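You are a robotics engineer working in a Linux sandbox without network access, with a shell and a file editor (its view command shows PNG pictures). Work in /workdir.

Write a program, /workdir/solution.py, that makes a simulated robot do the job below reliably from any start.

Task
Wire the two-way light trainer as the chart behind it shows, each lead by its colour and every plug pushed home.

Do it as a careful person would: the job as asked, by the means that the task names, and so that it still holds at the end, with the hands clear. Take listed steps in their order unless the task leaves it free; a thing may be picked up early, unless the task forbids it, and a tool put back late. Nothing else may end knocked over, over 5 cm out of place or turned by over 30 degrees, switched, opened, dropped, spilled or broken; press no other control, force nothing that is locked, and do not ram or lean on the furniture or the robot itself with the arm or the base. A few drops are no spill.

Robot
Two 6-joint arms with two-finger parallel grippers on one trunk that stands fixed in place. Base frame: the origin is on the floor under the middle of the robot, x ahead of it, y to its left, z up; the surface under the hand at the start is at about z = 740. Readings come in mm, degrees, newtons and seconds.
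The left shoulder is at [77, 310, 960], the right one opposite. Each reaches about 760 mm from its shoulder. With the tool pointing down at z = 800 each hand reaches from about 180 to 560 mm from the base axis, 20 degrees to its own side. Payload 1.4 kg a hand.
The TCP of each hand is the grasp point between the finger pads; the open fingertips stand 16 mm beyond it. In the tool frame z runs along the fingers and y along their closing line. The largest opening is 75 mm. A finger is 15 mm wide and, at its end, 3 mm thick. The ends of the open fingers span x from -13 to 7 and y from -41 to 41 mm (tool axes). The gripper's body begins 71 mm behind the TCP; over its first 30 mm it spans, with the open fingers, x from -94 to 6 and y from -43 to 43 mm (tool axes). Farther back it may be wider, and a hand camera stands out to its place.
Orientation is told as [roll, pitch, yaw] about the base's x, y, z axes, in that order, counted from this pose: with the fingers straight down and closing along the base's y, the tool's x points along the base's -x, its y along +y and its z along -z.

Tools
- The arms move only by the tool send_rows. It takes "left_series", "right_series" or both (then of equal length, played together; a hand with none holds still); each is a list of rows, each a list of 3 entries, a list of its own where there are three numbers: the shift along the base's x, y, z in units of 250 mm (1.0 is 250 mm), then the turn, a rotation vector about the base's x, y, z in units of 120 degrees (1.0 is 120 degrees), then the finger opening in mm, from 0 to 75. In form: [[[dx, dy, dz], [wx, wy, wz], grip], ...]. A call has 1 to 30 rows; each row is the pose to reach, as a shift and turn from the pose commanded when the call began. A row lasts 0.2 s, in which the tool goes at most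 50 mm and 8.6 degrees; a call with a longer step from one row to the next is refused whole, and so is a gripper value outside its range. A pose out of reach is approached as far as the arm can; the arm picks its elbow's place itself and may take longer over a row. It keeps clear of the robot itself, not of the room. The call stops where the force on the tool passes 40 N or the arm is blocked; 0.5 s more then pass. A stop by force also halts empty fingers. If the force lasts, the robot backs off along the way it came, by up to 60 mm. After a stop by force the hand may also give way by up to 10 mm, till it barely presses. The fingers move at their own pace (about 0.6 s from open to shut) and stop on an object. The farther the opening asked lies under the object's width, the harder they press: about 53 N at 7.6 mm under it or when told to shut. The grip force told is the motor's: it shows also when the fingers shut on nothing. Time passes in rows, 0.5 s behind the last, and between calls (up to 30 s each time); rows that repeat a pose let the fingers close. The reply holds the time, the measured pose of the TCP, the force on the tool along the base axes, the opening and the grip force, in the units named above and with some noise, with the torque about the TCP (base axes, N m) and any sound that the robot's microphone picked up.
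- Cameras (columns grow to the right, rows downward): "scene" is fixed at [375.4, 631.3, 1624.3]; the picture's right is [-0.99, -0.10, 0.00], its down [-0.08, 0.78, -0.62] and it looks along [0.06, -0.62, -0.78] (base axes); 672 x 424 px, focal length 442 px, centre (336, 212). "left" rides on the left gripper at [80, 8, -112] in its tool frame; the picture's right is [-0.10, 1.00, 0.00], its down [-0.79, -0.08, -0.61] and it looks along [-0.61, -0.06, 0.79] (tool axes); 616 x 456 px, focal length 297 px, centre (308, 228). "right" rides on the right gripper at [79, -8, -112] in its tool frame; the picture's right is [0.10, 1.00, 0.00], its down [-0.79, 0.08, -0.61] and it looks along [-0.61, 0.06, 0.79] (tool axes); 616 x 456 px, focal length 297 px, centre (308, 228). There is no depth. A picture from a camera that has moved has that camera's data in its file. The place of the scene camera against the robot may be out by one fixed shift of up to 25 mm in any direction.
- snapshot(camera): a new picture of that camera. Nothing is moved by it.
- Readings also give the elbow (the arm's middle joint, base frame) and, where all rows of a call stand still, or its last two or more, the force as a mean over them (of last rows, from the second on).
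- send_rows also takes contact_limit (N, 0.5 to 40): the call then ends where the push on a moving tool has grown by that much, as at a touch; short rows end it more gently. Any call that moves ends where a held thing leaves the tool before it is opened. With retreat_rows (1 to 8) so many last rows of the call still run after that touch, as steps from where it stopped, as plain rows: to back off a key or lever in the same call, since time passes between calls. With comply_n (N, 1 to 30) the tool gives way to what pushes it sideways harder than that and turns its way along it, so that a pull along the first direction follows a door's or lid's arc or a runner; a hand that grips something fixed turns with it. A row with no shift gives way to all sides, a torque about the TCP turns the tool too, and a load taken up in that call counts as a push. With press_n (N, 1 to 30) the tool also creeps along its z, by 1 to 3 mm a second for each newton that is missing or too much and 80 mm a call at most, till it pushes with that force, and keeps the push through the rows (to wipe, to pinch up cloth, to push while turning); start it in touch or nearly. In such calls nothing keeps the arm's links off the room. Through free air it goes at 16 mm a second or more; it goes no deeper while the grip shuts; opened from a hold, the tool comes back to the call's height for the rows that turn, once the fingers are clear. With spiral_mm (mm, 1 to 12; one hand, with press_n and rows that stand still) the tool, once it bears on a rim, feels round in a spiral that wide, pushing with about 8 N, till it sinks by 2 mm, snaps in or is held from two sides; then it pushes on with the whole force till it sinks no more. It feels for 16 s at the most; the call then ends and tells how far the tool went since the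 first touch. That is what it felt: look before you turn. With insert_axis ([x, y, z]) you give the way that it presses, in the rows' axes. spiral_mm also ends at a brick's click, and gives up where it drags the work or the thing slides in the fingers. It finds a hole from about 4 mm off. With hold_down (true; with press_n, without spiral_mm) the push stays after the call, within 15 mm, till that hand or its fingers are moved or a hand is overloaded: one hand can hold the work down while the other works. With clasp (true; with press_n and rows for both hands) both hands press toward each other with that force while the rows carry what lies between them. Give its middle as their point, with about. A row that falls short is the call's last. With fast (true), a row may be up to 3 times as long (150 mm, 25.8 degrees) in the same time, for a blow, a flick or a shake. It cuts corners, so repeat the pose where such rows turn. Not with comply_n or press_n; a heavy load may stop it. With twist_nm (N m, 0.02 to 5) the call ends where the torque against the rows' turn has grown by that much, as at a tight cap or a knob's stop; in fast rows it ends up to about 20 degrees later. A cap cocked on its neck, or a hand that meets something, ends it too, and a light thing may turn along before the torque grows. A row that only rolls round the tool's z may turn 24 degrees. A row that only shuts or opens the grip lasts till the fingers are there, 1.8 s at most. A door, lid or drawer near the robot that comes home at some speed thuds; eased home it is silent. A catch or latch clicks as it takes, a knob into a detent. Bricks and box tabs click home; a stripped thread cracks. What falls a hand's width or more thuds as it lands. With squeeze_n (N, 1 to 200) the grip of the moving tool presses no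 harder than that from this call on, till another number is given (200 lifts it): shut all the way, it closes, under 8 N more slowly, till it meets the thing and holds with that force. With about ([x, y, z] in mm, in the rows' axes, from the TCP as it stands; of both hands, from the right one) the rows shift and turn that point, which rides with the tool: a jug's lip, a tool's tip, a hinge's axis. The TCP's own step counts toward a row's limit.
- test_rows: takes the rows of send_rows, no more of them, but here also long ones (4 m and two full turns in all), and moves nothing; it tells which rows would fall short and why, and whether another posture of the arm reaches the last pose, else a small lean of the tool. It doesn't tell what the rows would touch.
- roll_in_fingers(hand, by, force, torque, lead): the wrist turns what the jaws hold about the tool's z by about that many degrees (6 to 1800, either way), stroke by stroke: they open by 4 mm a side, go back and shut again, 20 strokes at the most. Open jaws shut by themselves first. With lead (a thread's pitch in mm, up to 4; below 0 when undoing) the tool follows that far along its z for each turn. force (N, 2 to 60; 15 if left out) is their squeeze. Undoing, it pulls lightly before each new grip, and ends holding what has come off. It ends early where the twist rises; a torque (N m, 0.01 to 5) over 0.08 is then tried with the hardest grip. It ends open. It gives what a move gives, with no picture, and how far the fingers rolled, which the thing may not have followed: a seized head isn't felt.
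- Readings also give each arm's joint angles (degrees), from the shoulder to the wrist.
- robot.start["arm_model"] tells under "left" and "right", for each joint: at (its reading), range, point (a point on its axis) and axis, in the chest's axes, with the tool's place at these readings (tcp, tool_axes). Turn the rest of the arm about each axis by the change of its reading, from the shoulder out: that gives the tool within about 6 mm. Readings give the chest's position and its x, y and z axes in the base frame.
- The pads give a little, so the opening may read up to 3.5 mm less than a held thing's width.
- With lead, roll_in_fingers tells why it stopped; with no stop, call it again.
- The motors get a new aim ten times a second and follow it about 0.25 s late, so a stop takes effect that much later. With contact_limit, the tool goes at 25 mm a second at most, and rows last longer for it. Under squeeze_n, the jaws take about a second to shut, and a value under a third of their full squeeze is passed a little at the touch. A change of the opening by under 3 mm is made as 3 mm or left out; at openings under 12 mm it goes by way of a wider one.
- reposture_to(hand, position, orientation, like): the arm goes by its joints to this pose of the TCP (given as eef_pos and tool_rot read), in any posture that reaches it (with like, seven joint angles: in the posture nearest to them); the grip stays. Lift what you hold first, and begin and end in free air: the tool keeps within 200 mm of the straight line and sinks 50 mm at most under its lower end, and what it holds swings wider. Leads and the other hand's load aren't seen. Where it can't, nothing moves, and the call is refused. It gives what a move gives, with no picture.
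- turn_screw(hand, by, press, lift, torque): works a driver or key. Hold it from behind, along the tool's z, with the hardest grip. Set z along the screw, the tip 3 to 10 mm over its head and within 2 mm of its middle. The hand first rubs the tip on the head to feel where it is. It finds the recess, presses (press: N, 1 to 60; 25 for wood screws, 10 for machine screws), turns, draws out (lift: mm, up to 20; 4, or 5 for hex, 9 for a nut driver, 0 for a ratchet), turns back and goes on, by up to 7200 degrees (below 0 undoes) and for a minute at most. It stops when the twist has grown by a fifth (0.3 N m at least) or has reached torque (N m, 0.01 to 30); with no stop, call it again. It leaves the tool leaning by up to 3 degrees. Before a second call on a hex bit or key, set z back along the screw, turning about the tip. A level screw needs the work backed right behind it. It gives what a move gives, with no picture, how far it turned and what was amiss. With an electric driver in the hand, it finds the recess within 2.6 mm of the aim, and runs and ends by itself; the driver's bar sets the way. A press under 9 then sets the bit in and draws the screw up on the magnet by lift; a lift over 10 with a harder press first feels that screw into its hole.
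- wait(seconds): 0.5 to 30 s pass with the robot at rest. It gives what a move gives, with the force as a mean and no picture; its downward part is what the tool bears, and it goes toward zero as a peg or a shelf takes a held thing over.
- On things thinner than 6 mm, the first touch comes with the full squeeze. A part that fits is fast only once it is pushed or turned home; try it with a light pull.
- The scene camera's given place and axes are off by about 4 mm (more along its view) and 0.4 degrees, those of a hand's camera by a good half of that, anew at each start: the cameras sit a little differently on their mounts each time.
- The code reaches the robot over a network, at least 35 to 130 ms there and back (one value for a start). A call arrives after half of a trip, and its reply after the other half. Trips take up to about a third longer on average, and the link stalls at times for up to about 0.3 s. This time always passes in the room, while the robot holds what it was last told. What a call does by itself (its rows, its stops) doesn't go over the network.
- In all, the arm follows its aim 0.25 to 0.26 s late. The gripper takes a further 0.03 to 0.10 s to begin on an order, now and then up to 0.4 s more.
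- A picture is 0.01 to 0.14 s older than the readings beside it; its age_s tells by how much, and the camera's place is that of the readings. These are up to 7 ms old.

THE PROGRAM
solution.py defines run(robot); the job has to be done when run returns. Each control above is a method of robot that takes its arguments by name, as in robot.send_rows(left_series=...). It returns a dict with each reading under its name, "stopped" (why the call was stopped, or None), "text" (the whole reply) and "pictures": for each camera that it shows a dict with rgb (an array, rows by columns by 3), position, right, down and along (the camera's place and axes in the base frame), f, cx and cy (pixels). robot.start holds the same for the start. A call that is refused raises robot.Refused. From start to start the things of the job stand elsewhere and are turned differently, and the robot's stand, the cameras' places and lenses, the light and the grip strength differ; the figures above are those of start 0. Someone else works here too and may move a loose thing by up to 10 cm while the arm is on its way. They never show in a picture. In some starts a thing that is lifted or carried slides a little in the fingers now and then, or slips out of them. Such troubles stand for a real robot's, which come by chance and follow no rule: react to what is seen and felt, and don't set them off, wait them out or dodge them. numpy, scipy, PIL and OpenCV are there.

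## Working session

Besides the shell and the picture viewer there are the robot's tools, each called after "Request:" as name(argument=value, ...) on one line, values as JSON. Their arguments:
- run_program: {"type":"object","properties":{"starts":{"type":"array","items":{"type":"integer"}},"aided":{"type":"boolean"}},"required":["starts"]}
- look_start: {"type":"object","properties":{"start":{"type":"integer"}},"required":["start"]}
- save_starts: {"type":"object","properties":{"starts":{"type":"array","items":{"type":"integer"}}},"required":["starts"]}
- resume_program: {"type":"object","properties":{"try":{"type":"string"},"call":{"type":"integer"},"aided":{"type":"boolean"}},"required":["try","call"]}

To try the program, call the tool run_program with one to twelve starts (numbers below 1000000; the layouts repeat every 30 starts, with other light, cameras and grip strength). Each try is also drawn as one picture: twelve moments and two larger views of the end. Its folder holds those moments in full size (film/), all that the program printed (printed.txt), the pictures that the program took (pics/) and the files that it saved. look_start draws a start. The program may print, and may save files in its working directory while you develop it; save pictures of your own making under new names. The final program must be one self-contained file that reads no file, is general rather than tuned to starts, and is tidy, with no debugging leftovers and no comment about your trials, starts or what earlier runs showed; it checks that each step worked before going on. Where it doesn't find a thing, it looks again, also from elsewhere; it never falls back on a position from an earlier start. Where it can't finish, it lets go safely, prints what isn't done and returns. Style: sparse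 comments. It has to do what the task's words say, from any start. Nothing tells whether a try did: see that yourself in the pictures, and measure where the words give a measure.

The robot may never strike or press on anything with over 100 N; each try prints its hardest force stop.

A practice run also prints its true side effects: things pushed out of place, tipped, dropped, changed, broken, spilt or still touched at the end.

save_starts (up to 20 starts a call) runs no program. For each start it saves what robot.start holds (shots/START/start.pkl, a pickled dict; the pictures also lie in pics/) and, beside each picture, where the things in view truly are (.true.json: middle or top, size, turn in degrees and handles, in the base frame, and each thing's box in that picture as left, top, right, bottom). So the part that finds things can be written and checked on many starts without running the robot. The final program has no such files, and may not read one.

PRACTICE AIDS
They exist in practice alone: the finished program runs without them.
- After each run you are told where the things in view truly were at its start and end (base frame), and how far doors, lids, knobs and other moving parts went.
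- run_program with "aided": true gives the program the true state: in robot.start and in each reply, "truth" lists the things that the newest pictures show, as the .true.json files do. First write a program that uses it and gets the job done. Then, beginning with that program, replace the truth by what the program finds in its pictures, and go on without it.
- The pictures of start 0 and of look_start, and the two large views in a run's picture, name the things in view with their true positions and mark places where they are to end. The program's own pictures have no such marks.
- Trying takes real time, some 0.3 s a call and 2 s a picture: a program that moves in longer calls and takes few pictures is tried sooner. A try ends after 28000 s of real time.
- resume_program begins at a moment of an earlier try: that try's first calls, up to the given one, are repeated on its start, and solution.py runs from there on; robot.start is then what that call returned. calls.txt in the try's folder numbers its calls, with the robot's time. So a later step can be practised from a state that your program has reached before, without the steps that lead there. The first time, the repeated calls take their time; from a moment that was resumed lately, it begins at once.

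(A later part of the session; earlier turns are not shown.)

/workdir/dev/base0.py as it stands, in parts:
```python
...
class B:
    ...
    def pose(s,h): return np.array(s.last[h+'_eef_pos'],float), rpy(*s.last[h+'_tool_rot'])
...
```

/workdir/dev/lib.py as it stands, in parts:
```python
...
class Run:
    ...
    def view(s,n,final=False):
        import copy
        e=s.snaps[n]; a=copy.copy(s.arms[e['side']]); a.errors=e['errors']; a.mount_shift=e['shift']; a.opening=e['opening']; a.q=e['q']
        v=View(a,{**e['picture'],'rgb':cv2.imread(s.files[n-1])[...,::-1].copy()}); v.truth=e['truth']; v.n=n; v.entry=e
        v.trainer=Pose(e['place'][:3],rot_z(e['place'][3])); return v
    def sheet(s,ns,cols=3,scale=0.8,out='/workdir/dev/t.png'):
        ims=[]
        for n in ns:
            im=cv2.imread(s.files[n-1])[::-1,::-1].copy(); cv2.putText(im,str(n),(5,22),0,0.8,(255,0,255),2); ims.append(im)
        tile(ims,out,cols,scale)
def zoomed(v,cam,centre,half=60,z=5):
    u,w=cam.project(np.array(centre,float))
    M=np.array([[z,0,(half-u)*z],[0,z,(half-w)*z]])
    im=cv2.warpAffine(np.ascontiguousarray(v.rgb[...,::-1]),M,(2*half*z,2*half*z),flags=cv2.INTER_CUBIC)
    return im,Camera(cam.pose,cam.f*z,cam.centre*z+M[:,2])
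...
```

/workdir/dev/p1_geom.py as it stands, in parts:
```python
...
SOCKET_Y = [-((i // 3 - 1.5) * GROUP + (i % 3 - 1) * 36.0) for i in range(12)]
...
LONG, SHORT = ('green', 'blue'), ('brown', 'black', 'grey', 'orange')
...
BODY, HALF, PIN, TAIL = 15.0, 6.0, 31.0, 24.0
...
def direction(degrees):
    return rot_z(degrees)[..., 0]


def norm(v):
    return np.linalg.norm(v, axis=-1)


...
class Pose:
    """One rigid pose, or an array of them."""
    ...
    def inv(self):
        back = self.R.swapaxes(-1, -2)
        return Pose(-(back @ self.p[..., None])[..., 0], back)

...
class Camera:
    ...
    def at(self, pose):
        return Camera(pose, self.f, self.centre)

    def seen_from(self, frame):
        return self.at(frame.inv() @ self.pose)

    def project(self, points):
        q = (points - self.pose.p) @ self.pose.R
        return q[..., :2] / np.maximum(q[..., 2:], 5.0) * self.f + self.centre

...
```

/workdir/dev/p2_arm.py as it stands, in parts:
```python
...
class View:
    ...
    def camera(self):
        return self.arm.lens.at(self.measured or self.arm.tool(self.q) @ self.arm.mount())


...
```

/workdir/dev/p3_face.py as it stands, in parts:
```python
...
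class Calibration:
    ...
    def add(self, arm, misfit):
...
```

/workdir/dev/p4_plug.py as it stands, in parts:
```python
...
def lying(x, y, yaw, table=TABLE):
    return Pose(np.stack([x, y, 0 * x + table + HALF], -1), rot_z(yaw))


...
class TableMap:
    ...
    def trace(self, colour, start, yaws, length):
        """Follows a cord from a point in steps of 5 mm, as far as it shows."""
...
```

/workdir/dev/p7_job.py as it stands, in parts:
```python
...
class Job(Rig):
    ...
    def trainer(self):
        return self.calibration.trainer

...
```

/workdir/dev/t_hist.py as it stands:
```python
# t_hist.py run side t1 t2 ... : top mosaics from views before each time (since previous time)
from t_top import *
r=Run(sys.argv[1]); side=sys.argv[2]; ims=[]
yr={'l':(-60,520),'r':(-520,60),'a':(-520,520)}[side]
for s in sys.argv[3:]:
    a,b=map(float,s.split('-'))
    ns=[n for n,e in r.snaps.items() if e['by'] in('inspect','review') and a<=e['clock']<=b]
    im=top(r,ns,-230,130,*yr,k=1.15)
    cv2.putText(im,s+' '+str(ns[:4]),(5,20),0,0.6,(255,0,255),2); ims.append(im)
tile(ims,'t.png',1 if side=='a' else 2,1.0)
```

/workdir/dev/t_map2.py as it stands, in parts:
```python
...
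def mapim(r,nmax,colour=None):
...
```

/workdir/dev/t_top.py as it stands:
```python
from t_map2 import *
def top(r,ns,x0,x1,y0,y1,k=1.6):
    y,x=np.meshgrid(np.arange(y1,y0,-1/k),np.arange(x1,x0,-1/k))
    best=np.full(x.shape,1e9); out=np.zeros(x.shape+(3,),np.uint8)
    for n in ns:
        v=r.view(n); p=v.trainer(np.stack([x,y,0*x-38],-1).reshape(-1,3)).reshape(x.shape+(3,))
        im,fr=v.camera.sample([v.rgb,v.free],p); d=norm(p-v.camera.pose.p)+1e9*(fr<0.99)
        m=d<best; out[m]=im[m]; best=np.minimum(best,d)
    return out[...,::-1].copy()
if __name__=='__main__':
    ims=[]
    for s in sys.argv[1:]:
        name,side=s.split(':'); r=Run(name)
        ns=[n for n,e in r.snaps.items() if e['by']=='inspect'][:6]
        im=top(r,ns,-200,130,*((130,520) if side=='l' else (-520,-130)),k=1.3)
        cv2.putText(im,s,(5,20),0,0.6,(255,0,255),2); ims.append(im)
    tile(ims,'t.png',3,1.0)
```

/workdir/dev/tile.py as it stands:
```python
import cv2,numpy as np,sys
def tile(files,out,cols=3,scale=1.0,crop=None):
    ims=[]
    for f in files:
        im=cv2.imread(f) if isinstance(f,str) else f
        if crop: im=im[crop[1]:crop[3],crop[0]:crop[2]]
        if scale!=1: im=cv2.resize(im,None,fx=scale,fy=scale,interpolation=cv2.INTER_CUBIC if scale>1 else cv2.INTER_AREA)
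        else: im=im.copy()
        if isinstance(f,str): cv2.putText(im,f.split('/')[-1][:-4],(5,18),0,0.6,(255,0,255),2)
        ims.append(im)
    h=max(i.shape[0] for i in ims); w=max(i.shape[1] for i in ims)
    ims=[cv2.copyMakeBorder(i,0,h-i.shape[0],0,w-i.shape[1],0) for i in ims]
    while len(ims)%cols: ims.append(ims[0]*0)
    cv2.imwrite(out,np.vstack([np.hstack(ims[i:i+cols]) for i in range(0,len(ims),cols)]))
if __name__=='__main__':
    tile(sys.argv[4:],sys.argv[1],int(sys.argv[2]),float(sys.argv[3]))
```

```bash
cd /workdir/dev && cat lg.sh; ./lg.sh 035_start88 956 1230 "sight\|scan\|crept" | cut -c1-170 | head -n 90
```

```text
#!/bin/bash
# lg.sh run from to [extra-exclude]
awk -v a=$2 -v b=$3 '/^== /{t=($2=="again")?$NF:$3} t+0>=a && t+0<=b' /workdir/runs/*$1/dbg.txt | grep -v "sight\|     true$\|shift\|${4:-zzzz}" | sed 's#turn/tilt/roll/skew##; s/\.0\b//g; s/, /,/g' | cut -c1-150
== again 9 right 3.5 46 0 11.3 30 1005.9
   push 17 [15.2,-2.1,1.3] F [-25.3,0.2,12] 0.3 False
   push 22 [16.5,-2.2,2.3] F [-27.7,-0.2,9] 0.5 False
  !! 1024.7 None snap
   push 27 [19.5,-2.2,1.8] F [-31.6,0.1,11.7] 0.5 True
   push 29 [20,-2.2,2.2] F [-33.9,0.1,12.6] 0.4 True
   eased [12.8,-1.5,-1.9] F [-0.5,1.3,0.7]
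  gap 0 0.2
  gap 1 0.2
  gap 2 -0.2
  gap 3 0.4
  gap 4 0.1
  gap 5 -0.2
  gap 8 -0.2
  gap 6 0.2
  gap 7 -0.2
  gap 9 2
  gap 10 0.3
  gap 11 1.5
== again 9 right 8 38 0 12.3 26.9 1044.5
   push 17 [18.4,-2.4,2.5] F [-15.6,-0.4,3.7] 0.3 False
   push 22 [19.7,-2.6,3.1] F [-21.9,-0.9,7.1] 0.5 False
   push 26.9 [20.8,-2.8,3.8] F [-26.2,0.1,8.3] 0.5 False
   eased [13.2,-1.2,0.1] F [-3,0.3,2.9]
== again 11 right 8 38 0 12.8 27 1071.5
  !! 1084.4 None snap
   push 17 [19,1.6,1.7] F [-18.1,-1.2,5.1] 0.3 True
   push 24 [20.4,1.7,2.4] F [-23,-0.2,5.1] 0.4 True
   eased [14.7,-0.6,-0.8] F [-3.4,1.1,4.3]
  gap 0 0.2
  gap 1 0.2
  gap 2 -0.2
  gap 3 0.4
  gap 4 0.2
  gap 5 -0.3
  gap 8 -0.2
  gap 6 0.2
  gap 7 -0
  gap 9 2.8
  gap 10 0.3
  gap 11 -0.4
== again 9 left 14.3 46 -35 11.5 30 1104.2
   push 17 [23.8,5.4,1.7] F [-17.1,2.1,2] 0.3 False
   push 22 [26.8,7.7,0.9] F [-23.1,4.6,5.7] 0.5 False
   push 27 [29.1,9.2,0.9] F [-28.5,3.5,5.7] 0.5 False
   eased [14.8,-2.2,2.6] F [-2.2,1.7,1]
  gap 0 0.3
  gap 1 0.1
  gap 2 -0.1
  gap 3 0.5
  gap 4 -0.1
  gap 5 -0
  gap 8 -0
  gap 6 0.3
  gap 7 -0
  gap 9 2.3
  gap 10 0.4
  gap 11 -0.2
== again 9 right 3.7 46 0 12 30 1153.6
   push 17 [16.8,-1.5,1.8] F [-24.6,0.8,10.1] 0.3 False
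   push 22 [18.2,-2,2.2] F [-29.7,-0.3,11.7] 0.5 False
   push 27 [19.6,-1.9,2.9] F [-35.4,0,12.3] 0.5 False
   eased [12.7,0.1,-0.8] F [-3.8,0.3,3.2]
  gap 0 0.1
  gap 1 -0
  gap 2 -0
  gap 3 0.4
  gap 4 0.1
  gap 5 -0.1
  gap 8 -0
  gap 6 0.2
  gap 7 -0
  gap 9 1.9
  gap 10 0.5
  gap 11 -0.3
== again 9 right 8 38 0 12.4 26.9 1189.8
   push 17 [17.8,-3.2,2.5] F [-17.4,1,5.9] 0.3 False
   push 22 [19.3,-3.3,2.9] F [-22.1,0.1,6.5] 0.5 False
  !! 1208.7 stopped in row 9 (right hand): the arm was blocked; the commanded pose is now the measured None
   push 26.9 [13.6,-2.3,-0.1] F [0.6,1,-5.3] 0.5 False
   eased [12.7,-0.9,-0.4] F [-5.1,0.2,4.6]
  gap 0 0.1
  gap 1 0.2
  gap 2 -0.1
  gap 3 0.4
  gap 4 0.2
  gap 5 -0.2
  gap 8 -0
  gap 6 0.1
  gap 7 -0.3
```

```bash
cd /workdir/dev && cat > t_sock.py <<'EOF'
# t_sock.py run socket t0 t1 [max] : zoom on a socket in all views between the times
from lib import *
name,s,a,b=sys.argv[1],int(sys.argv[2]),float(sys.argv[3]),float(sys.argv[4])
r=Run(name); ims=[]
for n,e in r.snaps.items():
    if a<e['clock']<b:
        v=r.view(n); cam=v.camera.seen_from(v.trainer)
        if 'sight' in e and e['sight'][2]>30: cam=cam.at(Pose(*e['sight'][:2]))
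        p=np.array([-20,SOCKET_Y[s],0.]); u,w=cam.project(p); d=norm(p-cam.pose.p)
        if not(60<u<556 and 40<w<420) or d>260: continue
        im,c=zoomed(v,cam,p,half=80,z=2); im=im[::-1,::-1].copy()
        cv2.putText(im,f"{n} {e['by']} {e['clock']:.0f}",(3,15),0,0.55,(255,0,255),2); ims.append(im)
tile(ims[:int(sys.argv[5]) if len(sys.argv)>5 else 12],'t.png',4,1.0)
EOF
python3 t_sock.py 035_start88 9 956 1230
```

```text
(no output)
```

View /workdir/dev/t.png

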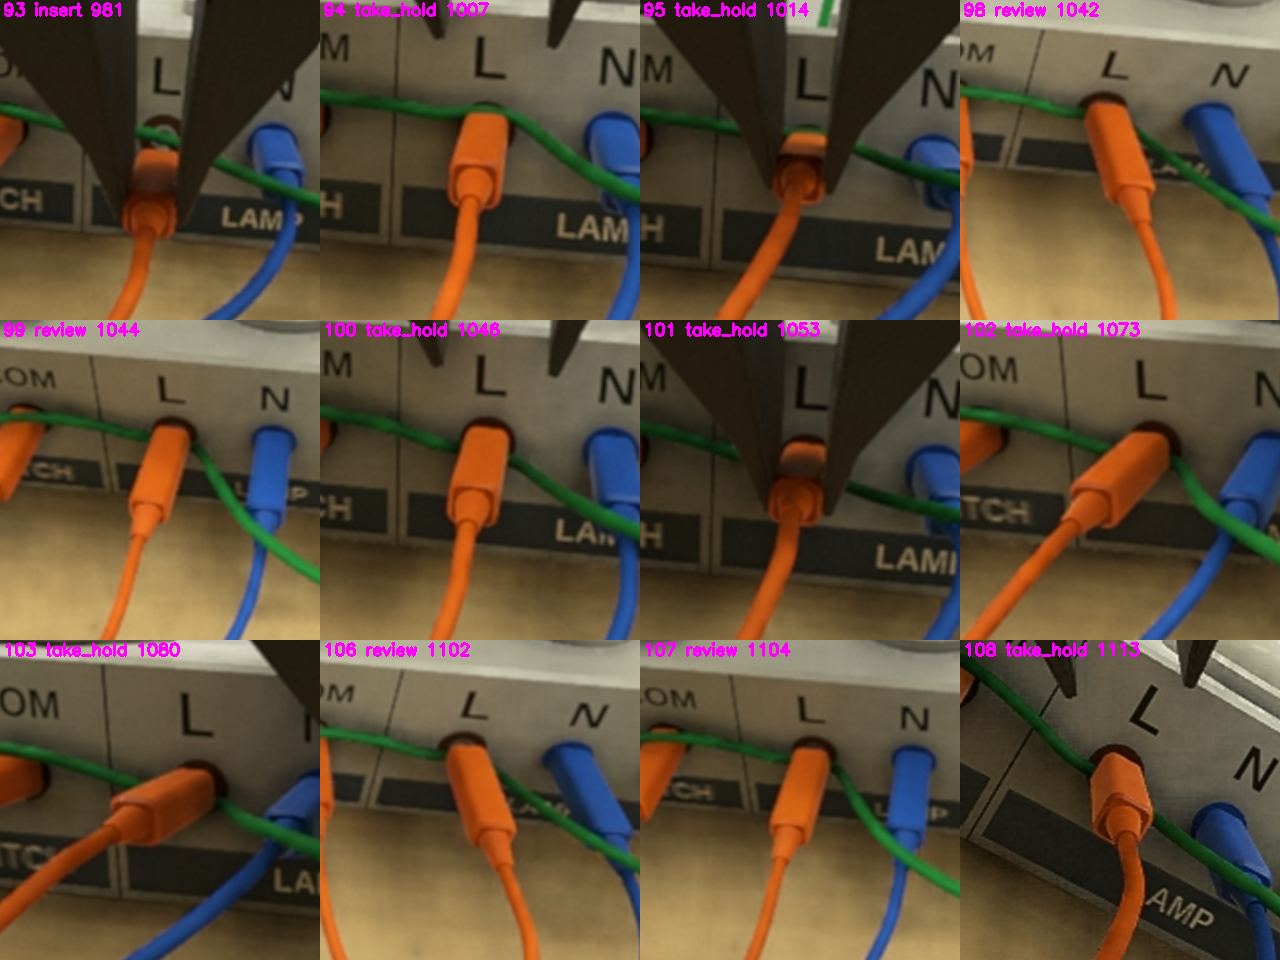

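```bash
cd /workdir/dev && python3 t_sock.py 035_start101 5 626 1140 16 && python3 -c "
import cv2; im=cv2.imread('t.png'); cv2.imwrite('t.png',cv2.resize(im,None,fx=0.85,fy=0.85,interpolation=cv2.INTER_AREA))"
```

```text
(no output)
```

View /workdir/dev/t.png

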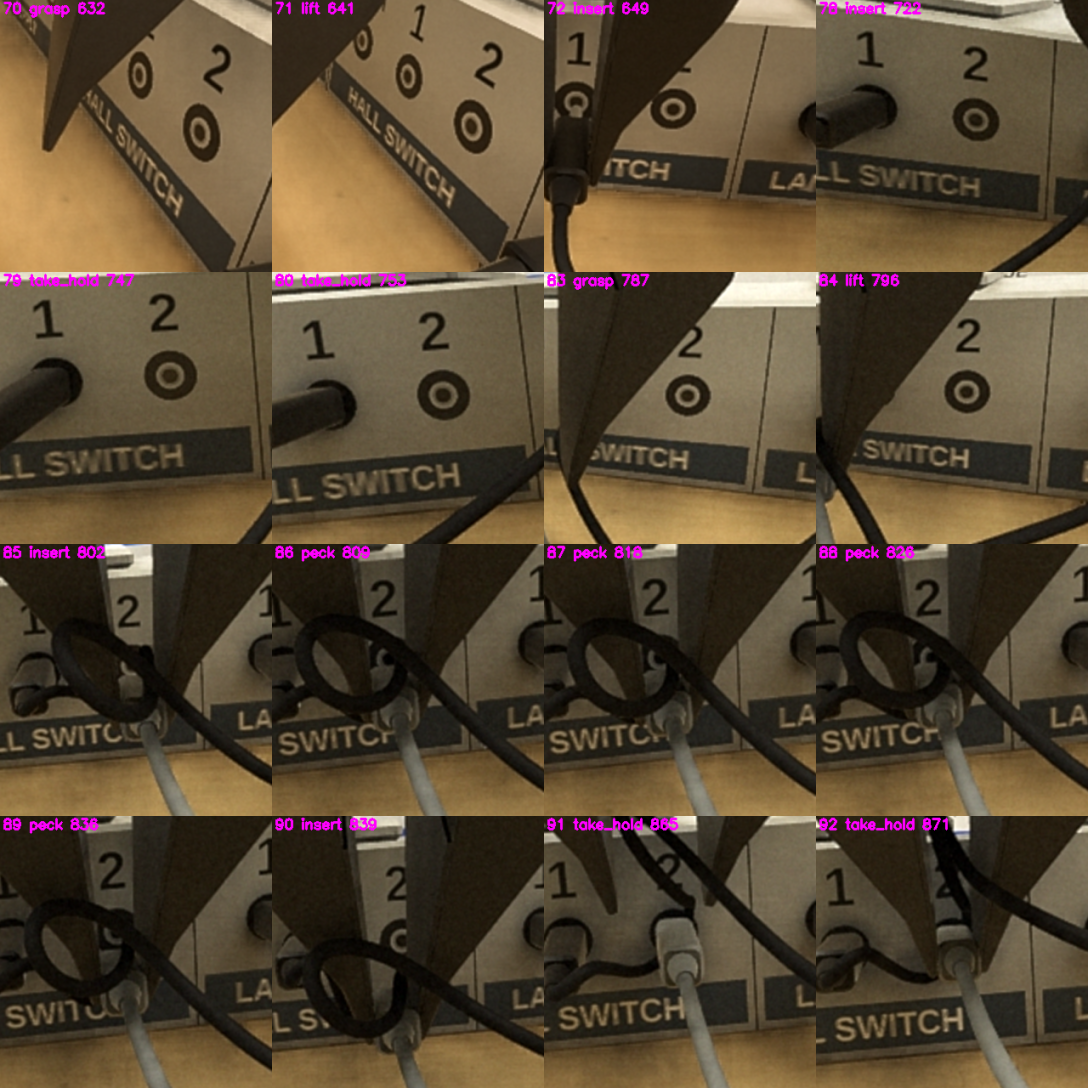

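```bash
cd /workdir/dev && grep -n "lifted" ../runs/035_start88/dbg.txt | tail -n 7; grep -n "lifted" ../runs/035_start101/dbg.txt | tail -n 4; python3 - <<'EOF'
from lib import *
r=Run('035_start88')
print([(n,e['by']) for n,e in r.snaps.items() if 60<n<94])
ns=[n for n,e in r.snaps.items() if e['by'] in('insert',) and 500<e['clock']<990]
r.sheet(ns[:-2]+[ns[-2]-2,ns[-2]-1,ns[-2],ns[-1]-2,ns[-1]-1],3,0.65)
EOF
```

```text
217:  lifted 53 11.1 stray [0, 0, 0]
237:  lifted 59 11.1 stray [0, 0, 0]
267:  lifted 65 10.9 stray [34, 0, 0]
296:  lifted 74 11.2 stray [0, 0]
318:  lifted 78 11.1 stray [0, 0]
344:  lifted 86 11.1 stray [0, 0]
372:  lifted 92 11.1 stray [0, 0]
296:  lifted 77 10.9 stray [0, 0, 0]
325:  lifted 84 11.2 stray [0, 0, 0]
373:  lifted 99 11.2 stray [0, 0]
401:  lifted 105 10.9 stray [0, 0]
[(61, 'take_hold'), (62, 'take_hold'), (63, 'inspect'), (64, 'grasp'), (65, 'lift'), (66, 'insert'), (67, 'peck'), (68, 'inspect'), (69, 'inspect'), (70, 'inspect'), (71, 'grasp'), (72, 'grasp'), (73, 'grasp'), (74, 'lift'), (75, 'insert'), (76, 'inspect'), (77, 'grasp'), (78, 'lift'), (79, 'insert'), (80, 'take_hold'), (81, 'take_hold'), (82, 'inspect'), (83, 'inspect'), (84, 'inspect'), (85, 'grasp'), (86, 'lift'), (87, 'insert'), (88, 'take_hold'), (89, 'take_hold'), (90, 'inspect'), (91, 'grasp'), (92, 'lift'), (93, 'insert')]
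```

View /workdir/dev/t.png

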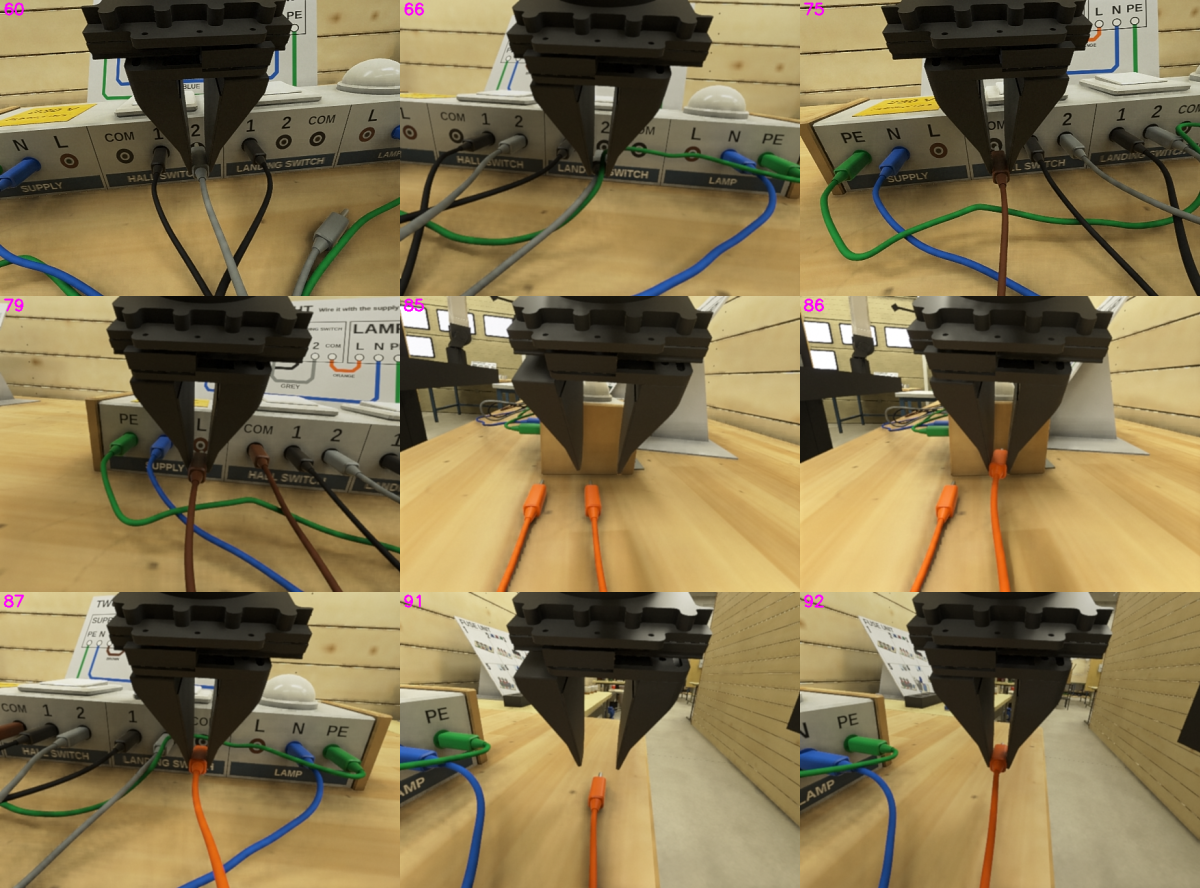

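```bash
cd /workdir/dev && grep -n "def strangers" -A4 p4_plug.py; grep "lifted" ../runs/03[025]*/dbg.txt | python3 -c "
import sys,re
n=0
for l in sys.stdin:
    n+=1; v=eval(l.split('stray')[1])
    if max(v)>7: print(l.split('/')[2],l.split(':',1)[1].strip())
print(n)"; ./lg.sh 035_start119 0 400 "crept\|push\|met\|tried\|eased\|hold\|seen\|touch" | head -n 70
```

```text
47:def strangers(colour):
48-    """The bright colours that cannot be taken for this one."""
49-    return [c for c in ('green', 'blue', 'orange') if c != colour and (c, colour) != ('orange', 'brown')]
50-
51-
030_start47 lifted 46 11.0 stray [0, 26, 0]
030_start47 lifted 53 11.0 stray [0, 8, 0]
030_start47 lifted 81 11.0 stray [0, 35, 0]
030_start47 lifted 158 11.0 stray [0, 17]
030_start48 lifted 85 11.0 stray [0, 19, 0]
030_start48 lifted 92 11.0 stray [0, 33, 0]
032_start107 lifted 49 10.9 stray [29, 0]
032_start107 lifted 55 10.9 stray [69, 0]
032_start107 lifted 145 11.3 stray [0, 22]
035_start101 lifted 49 11.2 stray [39, 0]
035_start103 lifted 94 11.2 stray [0, 0, 22]
035_start119 lifted 73 15.8 stray [0, 48]
035_start119 lifted 76 15.7 stray [0, 14]
035_start119 lifted 129 11.0 stray [25, 0]
035_start66 lifted 44 11.2 stray [29, 0]
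035_start88 lifted 65 10.9 stray [34, 0, 0]
378
calibrated left [450.8,23.3,780.2,-1] [-0,0.2,0.6,3.1,-1.4,1.9,0.1,0.2,-0,0.2,-0.1]
calibrated right [462.6,39.6,779.9,1.7] [2,-0.2,0.4,-1.1,2.1,0.9,0.3,0.1,0.3,-0.4,-0]
  scan 12 green 0.60/0.00@[-152,66,-81]
  scan 12 blue 0.62/0.00@[-89,-200,92] 0.60/0.00@[-39,-201,89] true [-86,-204,89] [-37,-208,87]
  scan 12 brown true [97,354,-102] [51,363,-102]
  scan 12 black true [50,-378,75] [94,-389,75]
  scan 12 grey true [-93,252,-90] [-160,263,-97]
  scan 12 orange 0.84/0.18@[-56,-259,87] 0.84/0.32@[-101,-267,86] true [-101,-271,84] [-55,-264,86]
  scan 13 green 0.73/0.00@[-151,69,-79] 0.66/0.00@[-108,87,-81]
  scan 13 blue true [-86,-204,89] [-37,-208,87]
  scan 13 brown true [97,354,-102] [51,363,-102]
  scan 13 black true [50,-378,75] [94,-389,75]
  scan 13 grey 0.57/0.00@[-107,260,-88] true [-93,252,-90] [-160,263,-97]
  scan 13 orange true [-101,-271,84] [-55,-264,86]
  scan 14 green
  scan 14 blue 0.57/0.00@[-90,-202,89] 0.53/0.00@[-42,-204,88] true [-86,-204,89] [-37,-208,87]
  scan 14 brown true [97,354,-102] [51,363,-102]
  scan 14 black true [50,-378,75] [94,-389,75]
  scan 14 grey true [-93,252,-90] [-160,263,-97]
  scan 14 orange 0.84/0.25@[-58,-260,88] 0.84/0.33@[-103,-268,86] true [-101,-271,84] [-55,-264,86]
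  scan 15 green
  scan 15 blue true [-86,-204,89] [-37,-208,87]
  scan 15 brown true [97,354,-102] [51,363,-102]
  scan 15 black 0.68/0.00@[50,-372,77] 0.57/0.00@[94,-383,75] true [50,-378,75] [94,-389,75]
  scan 15 grey true [-93,252,-90] [-160,263,-97]
  scan 15 orange true [-101,-271,84] [-55,-264,86]
  scan 16 green
  scan 16 blue true [-86,-204,89] [-37,-208,87]
  scan 16 brown 0.39/0.00@[77,366,-99] true [97,354,-102] [51,363,-102]
  scan 16 black true [50,-378,75] [94,-389,75]
  scan 16 grey 0.58/0.00@[-108,259,-88] true [-93,252,-90] [-160,263,-97]
  scan 16 orange true [-101,-271,84] [-55,-264,86]
  scan 17 green
  scan 17 blue true [-86,-204,89] [-37,-208,87]
  scan 17 brown 0.72/0.00@[84,385,-98] 0.62/0.00@[38,391,-99] true [97,354,-102] [51,363,-102]
  scan 17 black true [50,-378,75] [94,-389,75]
  scan 17 grey true [-93,252,-90] [-160,263,-97]
  scan 17 orange true [-101,-271,84] [-55,-264,86]
crossings ('orange','blue')
== green 60.6 []
  scan 18 green 0.71/0.00@[-151,68,-78] 0.68/0.00@[-108,86,-82]
 plan green 0 left 0.4 0.4 0 [-108.1,85.9] -81.7  0 34 0 0 True
  scan 19 green 0.67/0.00@[-108,89,-83] 0.64/0.01@[-150,71,-81]
  grip 11.2
  lifted 20 11 stray [0,0]
  !! 97.2 None snap
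  scan 22 brown 0.34/0.00@[77,367,-97] true [99,352,-102] [54,362,-102]
  scan 22 black true [49,-379,75] [94,-391,75]
  scan 22 grey 0.57/0.00@[-108,259,-87] true [-91,251,-90] [-173,261,-106]
  scan 22 orange true [-101,-271,84] [-55,-265,86]
crossings ('brown','green') ('orange','blue')
== blue 109 [0]
  scan 23 blue 0.66/0.00@[-89,-200,91] 0.62/0.00@[-40,-202,88] true [-86,-205,89] [-37,-209,87]
 plan blue 10 right 7.3 7.3 0 [-39.6,-201.8] 87.8  0 34 -8 -10 True
  scan 24 blue 0.59/0.00@[-38,-206,86] true [-86,-205,89] [-37,-209,87]
  scan 25 blue 0.57/0.00@[-38,-203,86] true [-86,-205,89] [-37,-208,87]
    relieved [2.2,0.8,2.3] 0.2
  grip 11.3
  lifted 26 11.2 stray [0,0]
  !! 164.1 stopped in row 9 (right hand): the arm was blocked; the commanded pose is now the measured None
  scan 28 brown true [99,354,-102] [53,363,-102]
  scan 28 black true [51,-378,75] [96,-389,75]
  scan 28 grey true [-91,252,-90] [-173,262,-106]
  scan 28 orange 0.83/0.10@[-105,-263,82] 0.47/0.82@[-82,-259,100] true [-102,-267,80] [-78,-264,97]
crossings ('brown','green') ('orange','blue')
== again 10 right 0 46 0 11.1 30 171.4
  !! 185.2 None snap
== brown 195 [0,10]
  scan 33 brown 0.72/0.00@[34,376,-99] 0.70/0.00@[79,368,-99] true [99,354,-102] [53,363,-102]
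 plan brown 2 left 4.9 4.9 0 [78.8,368.1] -99.3  0 25 0 10 True
```

```bash
cd /workdir/dev && python3 t_hist.py 035_start119 l 0-70 100-125 195-215 272-290
```

```text
(no output)
```

View /workdir/dev/t.png

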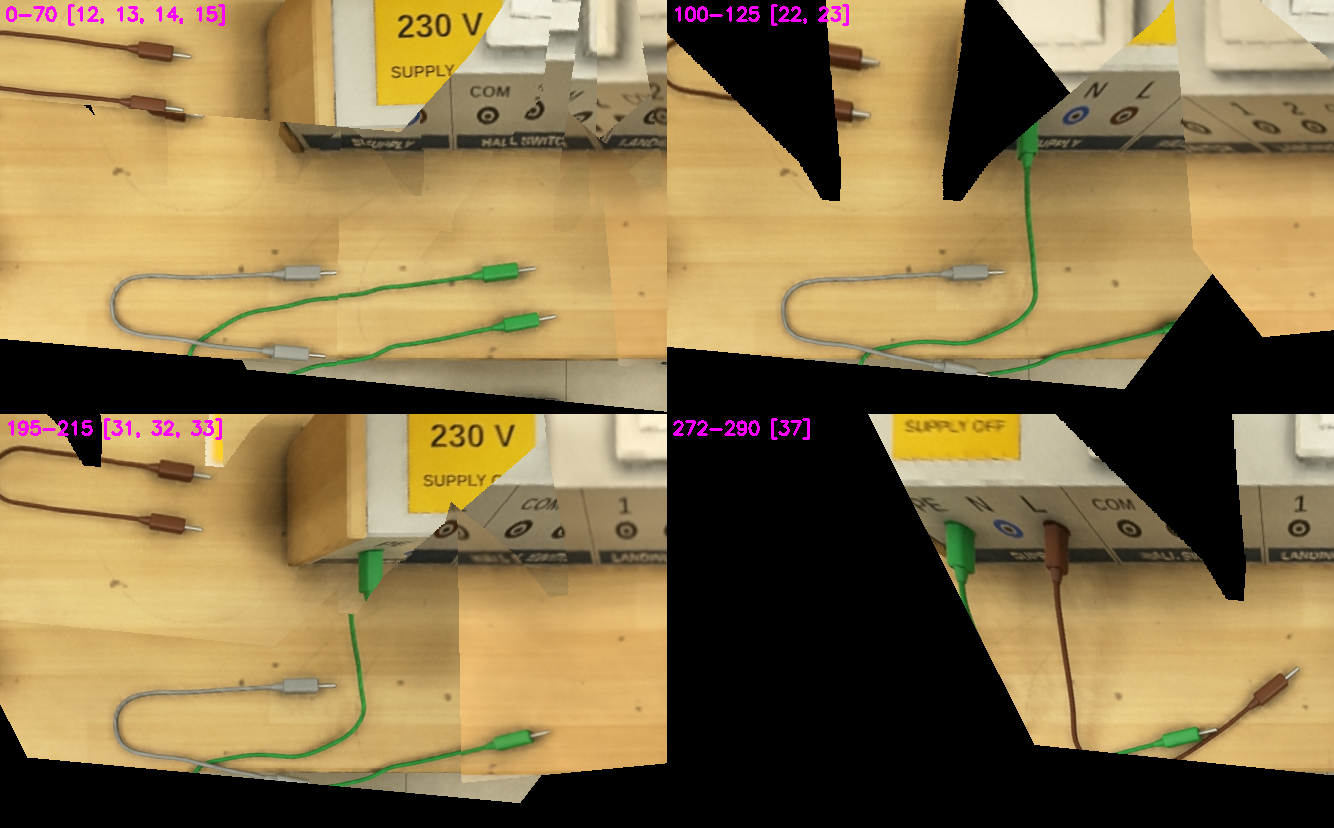

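```bash
cd /workdir/dev && sed -n 1,60p p4_plug.py; grep -n "class TableMap" -A110 p4_plug.py; grep -l "touches" t_*.py
```

```text
def ring(x, radius):
    t = np.radians(np.arange(0, 360, 45))
    return np.stack([0 * t + x, radius * np.cos(t), radius * np.sin(t)], -1)


PLUG_BODY = np.vstack([corners((1 - BODY, BODY - 1), (-HALF, HALF), (-4.4, 4.4)),
                       corners((1 - BODY, BODY - 1), (-4.4, 4.4), (-HALF, HALF)), ring(-BODY, 5.2), ring(BODY, 5.2)])
PLUG_TAIL = np.vstack([ring(-BODY, 3.9), ring(-TAIL, 2.5)])
PLUG_PIN = np.vstack([ring(BODY, 2.0), ring(PIN, 2.0)])
TRAINER_SOLIDS = [corners((-2, 102), (-271, 271), (-40, 36)), corners((12, 92), (-225, 105), (34, 50)),
                  corners((25, 80), (-215, -163), (34, 72))]
FLANKS = corners(np.arange(-13, 14), np.r_[-16:-8, 9:17], (2 - HALF,))
PLUG_TOP = corners(np.arange(-13, 13), np.arange(-3, 3.1, 1), (HALF,))

Plug = collections.namedtuple('Plug', 'score pose dirt')


def colour_features(rgb, free=1.0):
    """Log ratios red/green and blue/green and log brightness, with the wood as reference."""
    image = rgb.astype(np.float32)
    r, g, b = np.moveaxis(image + 1, -1, 0)
    wood = (r > 1.08 * g) & (r < 1.5 * g) & (b < 0.75 * g) & (b > 0.42 * g) & (g > 70) & (free > 0)
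    if wood.sum() > 500:
        image = image * (np.float32([205, 165, 100]) / np.median(image[wood], 0))
        image[(r > 248) & (g > 215) & (b > 0.45 * g) & (b < 0.8 * g)] = 230, 185, 112  # wood in glare
    r, g, b = np.moveaxis(np.log(blur(image, 0.6) + 10), -1, 0)
    return r - g, b - g, (r + g + b) / 3


def colour_map(features, colour):
    red, blue, light = features
    tests = {
        'blue': lambda: [ramp(blue - red, -0.1, 0.45), ramp(blue, -0.1, 0.1)],
        'green': lambda: [ramp(red, -0.05, -0.4), ramp(blue, -0.1, -0.35)],
        'orange': lambda: [ramp(red, 0.33, 0.52), ramp(blue + 0.5 * light, 1.85, 1.65) + ramp(light, 4.45, 4.65)],
        'brown': lambda: [ramp(red + 0.25 * blue, 0.14, 0.26), ramp(light, 4.85, 4.5), ramp(blue, -0.95, -0.75)],
        'grey': lambda: [ramp(blue - red, -0.55, -0.3), ramp(blue - red, 0.3, 0.1), ramp(red, -0.2, -0.08),
                         ramp(light, 4.1, 4.4)],
        'black': lambda: [ramp(light, 4.7, 4.3), ramp(red, 0.36, 0.24), ramp(red, -0.25, -0.1), ramp(blue, 0.3, 0.1)],
        'shade': lambda: [ramp(blue + 0.4 * np.maximum(0, 3.9 - light), -0.33, -0.43)],
        'wood': lambda: [ramp(red, 0.08, 0.14), ramp(red, 0.45, 0.36), ramp(blue, -0.28, -0.38), ramp(light, 4.2, 4.5)],
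        'yellow': lambda: [ramp(blue, -0.85, -1.05), ramp(red, 0.42, 0.34), ramp(red, 0.0, 0.08), ramp(light, 4.3, 4.5)],
    }
    return np.min(tests[colour](), 0).astype(np.float32)


def strangers(colour):
    """The bright colours that cannot be taken for this one."""
    return [c for c in ('green', 'blue', 'orange') if c != colour and (c, colour) != ('orange', 'brown')]


def yellow_labels(rgb, camera):
    """Trainer poses suggested by its yellow supply label."""
    mask = colour_map(colour_features(rgb), 'yellow') > 0.5
    mask = cv2.morphologyEx(mask.astype(np.uint8), cv2.MORPH_CLOSE, np.ones((3, 3), np.uint8))
    found = []
    for contour in cv2.findContours(mask, cv2.RETR_EXTERNAL, cv2.CHAIN_APPROX_NONE)[0]:
        if len(contour) > 30:
            outline = camera.on_level(contour[:, 0], TABLE + SOCKET_HEIGHT + YELLOW_LABEL[2])[:, :2].astype(np.float32)
            centre, size, angle = cv2.minAreaRect(outline)
189:class TableMap:
190-    """The table round the trainer as last seen from above: bare wood and each lead's colour."""
191-    POINTS = corners(np.arange(-200, 261, 2), np.arange(-560, 561, 2), (2 - SOCKET_HEIGHT,)).reshape(231, 561, 3)
192-    TURNS = np.array([0, 8, -8, 20, -20])
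193-
194-    def __init__(self):
195-        self.layers = {name: np.zeros(self.POINTS.shape[:2], np.float32) for name in ('wood', *CHART)}
196-        self.age()
197-
198-    def age(self):
199-        self.range = np.full(self.POINTS.shape[:2], np.inf)
200-
201-    def update(self, scan, trainer):
202-        """Takes over what a scan shows, unless it was seen from much closer since anything was moved."""
203-        points = trainer(self.POINTS)
204-        distance = norm(points - scan.camera.pose.p)
205-        seen = scan.sees(points) & (self.POINTS[..., 0] > TABLE_EDGE) & (distance < self.range + 40)
206-        self.range[seen] = np.minimum(self.range, distance)[seen]
207-        for name, image in {'wood': scan.wood, **scan.other}.items():
208-            self.layers[name][seen] = scan.camera.sample([blur(image, 0.6)], points)[0][seen]
209-
210-    def at(self, name, points):
211-        cells = np.float32((points[..., :2] - self.POINTS[0, 0, :2]) / 2)
212-        return cv2.remap(self.layers[name], cells[..., 1], cells[..., 0], cv2.INTER_LINEAR)
213-
214-    def touches(self, colour, plug, other):
215-        """Whether a plug or its half of a short lead lies on, under or close by another lead."""
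216-        path = np.vstack([plug([[PIN, 0, 0], [0, 0, 0]])[:, :2], self.trace(colour, plug([-TAIL, 0, 0]), plug.yaw + 180, 170)])
217-        return (self.at(other, path[:, None] + 14 * direction(np.arange(0, 360, 10))[:, :2]) > 0.7).sum() > 4
218-
219-    def lumps(self, colour):
220-        """The middles of patches that may be one or two plugs of a colour."""
221-        mask = cv2.morphologyEx(np.uint8(self.layers[colour] > 0.5), cv2.MORPH_OPEN, np.ones((4, 4), np.uint8))
222-        _, _, stats, middles = cv2.connectedComponentsWithStats(mask)
223-        points = [self.POINTS[int(row), int(col)] for (col, row), area in zip(middles, stats[:, 4]) if 30 < area < 330]
224-        return [point for point in points if abs(point[1]) < 500]
225-
226-    def trace(self, colour, start, yaws, length):
227-        """Follows a cord from a point in steps of 5 mm, as far as it shows."""
228-        yaws = np.atleast_1d(yaws)
229-        paths, scores = np.tile(start[:2], (len(yaws), 1, 1)), np.zeros(len(yaws))
230-        best, best_path = 0, paths[0]
231-        for _ in range(int(length / 5)):
232-            yaws = yaws[:, None] + self.TURNS
233-            ends = paths[:, -1:] + 5 * direction(yaws)[..., :2]
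234-            fresh = (norm(ends[:, :, None] - paths[:, None, :-3]) > 5).all(-1)
235-            own = self.at(colour, ends) * fresh - 0.5 * sum(self.at(other, ends) for other in strangers(colour))
236-            scores = (scores[:, None] + 2.5 * own - self.at('wood', ends) - 0.15
237-                      - np.abs(self.TURNS) / 50).ravel()
238-            order, ends, yaws = np.argsort(-scores), ends.reshape(-1, 2), yaws.ravel()
239-            keep = order[np.sort(np.unique(np.c_[ends // 2, yaws // 12][order], axis=0, return_index=True)[1])[:200]]
240-            paths = np.concatenate([paths[keep // len(self.TURNS)], ends[keep, None]], 1)
241-            yaws, scores = yaws[keep], scores[keep]
242-            if scores[0] > best:
243-                best, best_path = scores[0], paths[0]
244-            elif scores[0] < best - 16:
245-                break
246-        return best_path
t_touch.py
```

```bash
cd /workdir/dev && cat t_touch.py; sed -n 60,188p p4_plug.py | grep -n "def \|class "; ls ../runs | grep -c .; ls -d ../runs/03[1-5]*/pics | wc -l
```

```text
from t_map2 import *
ims=[]
for s in sys.argv[1:]:
    r=Run(s)
    ns=[n for n,e in r.snaps.items() if e['by']=='inspect'][:6]
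    im,m,v=mapim(r,ns[-1])
    out=set(); cnt=collections.defaultdict(list)
    for n in ns:
        for c,_,_,found in r.snaps[n]['scans']:
            for sc,p,yaw in found:
                pose=v.trainer.inv()@lying(p[0],p[1],yaw)
                if sc>0.45 and all(norm(pose.p-o)>25 for o in cnt[c]): cnt[c].append(pose.p)
                if c in SHORT and sc>0.45:
                    for b in ('green','blue'):
                        if m.touches(c,pose,b): out.add(c[:4]+'/'+b[:4])
    print(s,*sorted(out),[len(cnt[c]) for c in CHART])
    im=im[-360:].copy(); cv2.putText(im,s,(500,20),0,0.8,(255,0,255),2); ims.append(im)
tile(ims,'t.png',3,0.46)
9:def lying(x, y, yaw, table=TABLE):
13:class Patch:
16:    def __init__(self, camera, maps, centre, radius):
25:    def draw(self, solids, pose):
33:def climb(score, start, steps, evaluations=90):
39:class TableScan:
42:    def __init__(self, rgb, camera, free, hidden):
53:    def sees(self, points):
57:    def candidates(self, colour, centre, radius):
76:    def fit(self, colour, start):
87:        def share(image, mask, unseen):
90:        def outside(solid):
103:    def dirt(self, colour, pose):
111:    def plugs(self, colour, centre, radius):
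120:    def cord(self, colour, near):
121
27
```

```bash
cd /workdir/dev && cat > t_touch2.py <<'EOF'
from t_map2 import *
for d in sorted(glob.glob('/workdir/runs/03[25]*'),key=lambda d:int(d.split('start')[1])%30):
    s=d.split('/')[-1]; r=Run(s)
    ns=[n for n,e in r.snaps.items() if e['by']=='inspect'][:6]
    im,m,v=mapim(r,ns[-1])
    out={170:set(),340:set()}
    for n in ns:
        for c,_,_,found in r.snaps[n]['scans']:
            for sc,p,yaw in found:
                plug=v.trainer.inv()@lying(p[0],p[1],yaw)
                if c in SHORT and sc>0.35 and abs(plug.p[1])<520:
                    for L in out:
                        path = np.vstack([plug([[PIN, 0, 0], [0, 0, 0]])[:, :2], m.trace(c, plug([-TAIL, 0, 0]), plug.yaw + 180, L)])
                        for b in LONG:
                            if (m.at(b, path[:, None] + 14 * direction(np.arange(0, 360, 10))[:, :2]) > 0.7).sum() > 4: out[L].add(c[:4]+'/'+b[:4])
    print(int(s.split('start')[1])%30,s,*sorted(out[170]),' + ',*(out[340]-out[170]))
EOF
python3 t_touch2.py
```

```text
6 035_start66 grey/gree  +  oran/blue
6 032_start36 grey/gree oran/blue  + 
11 032_start41 oran/blue  + 
11 035_start101 oran/blue  + 
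11 035_start71 oran/blue  + 
13 035_start103 grey/gree oran/blue  + 
13 032_start73 grey/gree oran/blue  + 
13 035_start133 grey/gree oran/blue  + 
14 035_start74 oran/blue  + 
14 032_start44 oran/blue  + 
17 032_start77 grey/gree  + 
17 035_start137 grey/gree  + 
17 032_start107 grey/gree  + 
18 035_start78 grey/gree  + 
19 035_start79 grey/gree  + 
19 032_start49 grey/gree  + 
22 032_start52 grey/gree oran/blue  + 
22 035_start82 grey/gree oran/blue  + 
23 032_start53  + 
25 032_start55  +  grey/gree
28 032_start58 grey/gree  + 
28 035_start88  + 
29 035_start119 oran/blue  +  grey/gree
29 032_start89 brow/gree grey/gree oran/blue oran/gree  + 
```

```bash
cd /workdir/dev && python3 t_sock.py 035_start119 9 1428 1500 4 && cp t.png t2.png && python3 t_sock.py 035_start74 11 1270 1420 8 && python3 -c "
import cv2,numpy as np; a=cv2.imread('t2.png'); b=cv2.imread('t.png'); cv2.imwrite('t.png',cv2.resize(np.vstack([a,b]),None,fx=0.85,fy=0.85,interpolation=cv2.INTER_AREA))"
```

```text
(no output)
```

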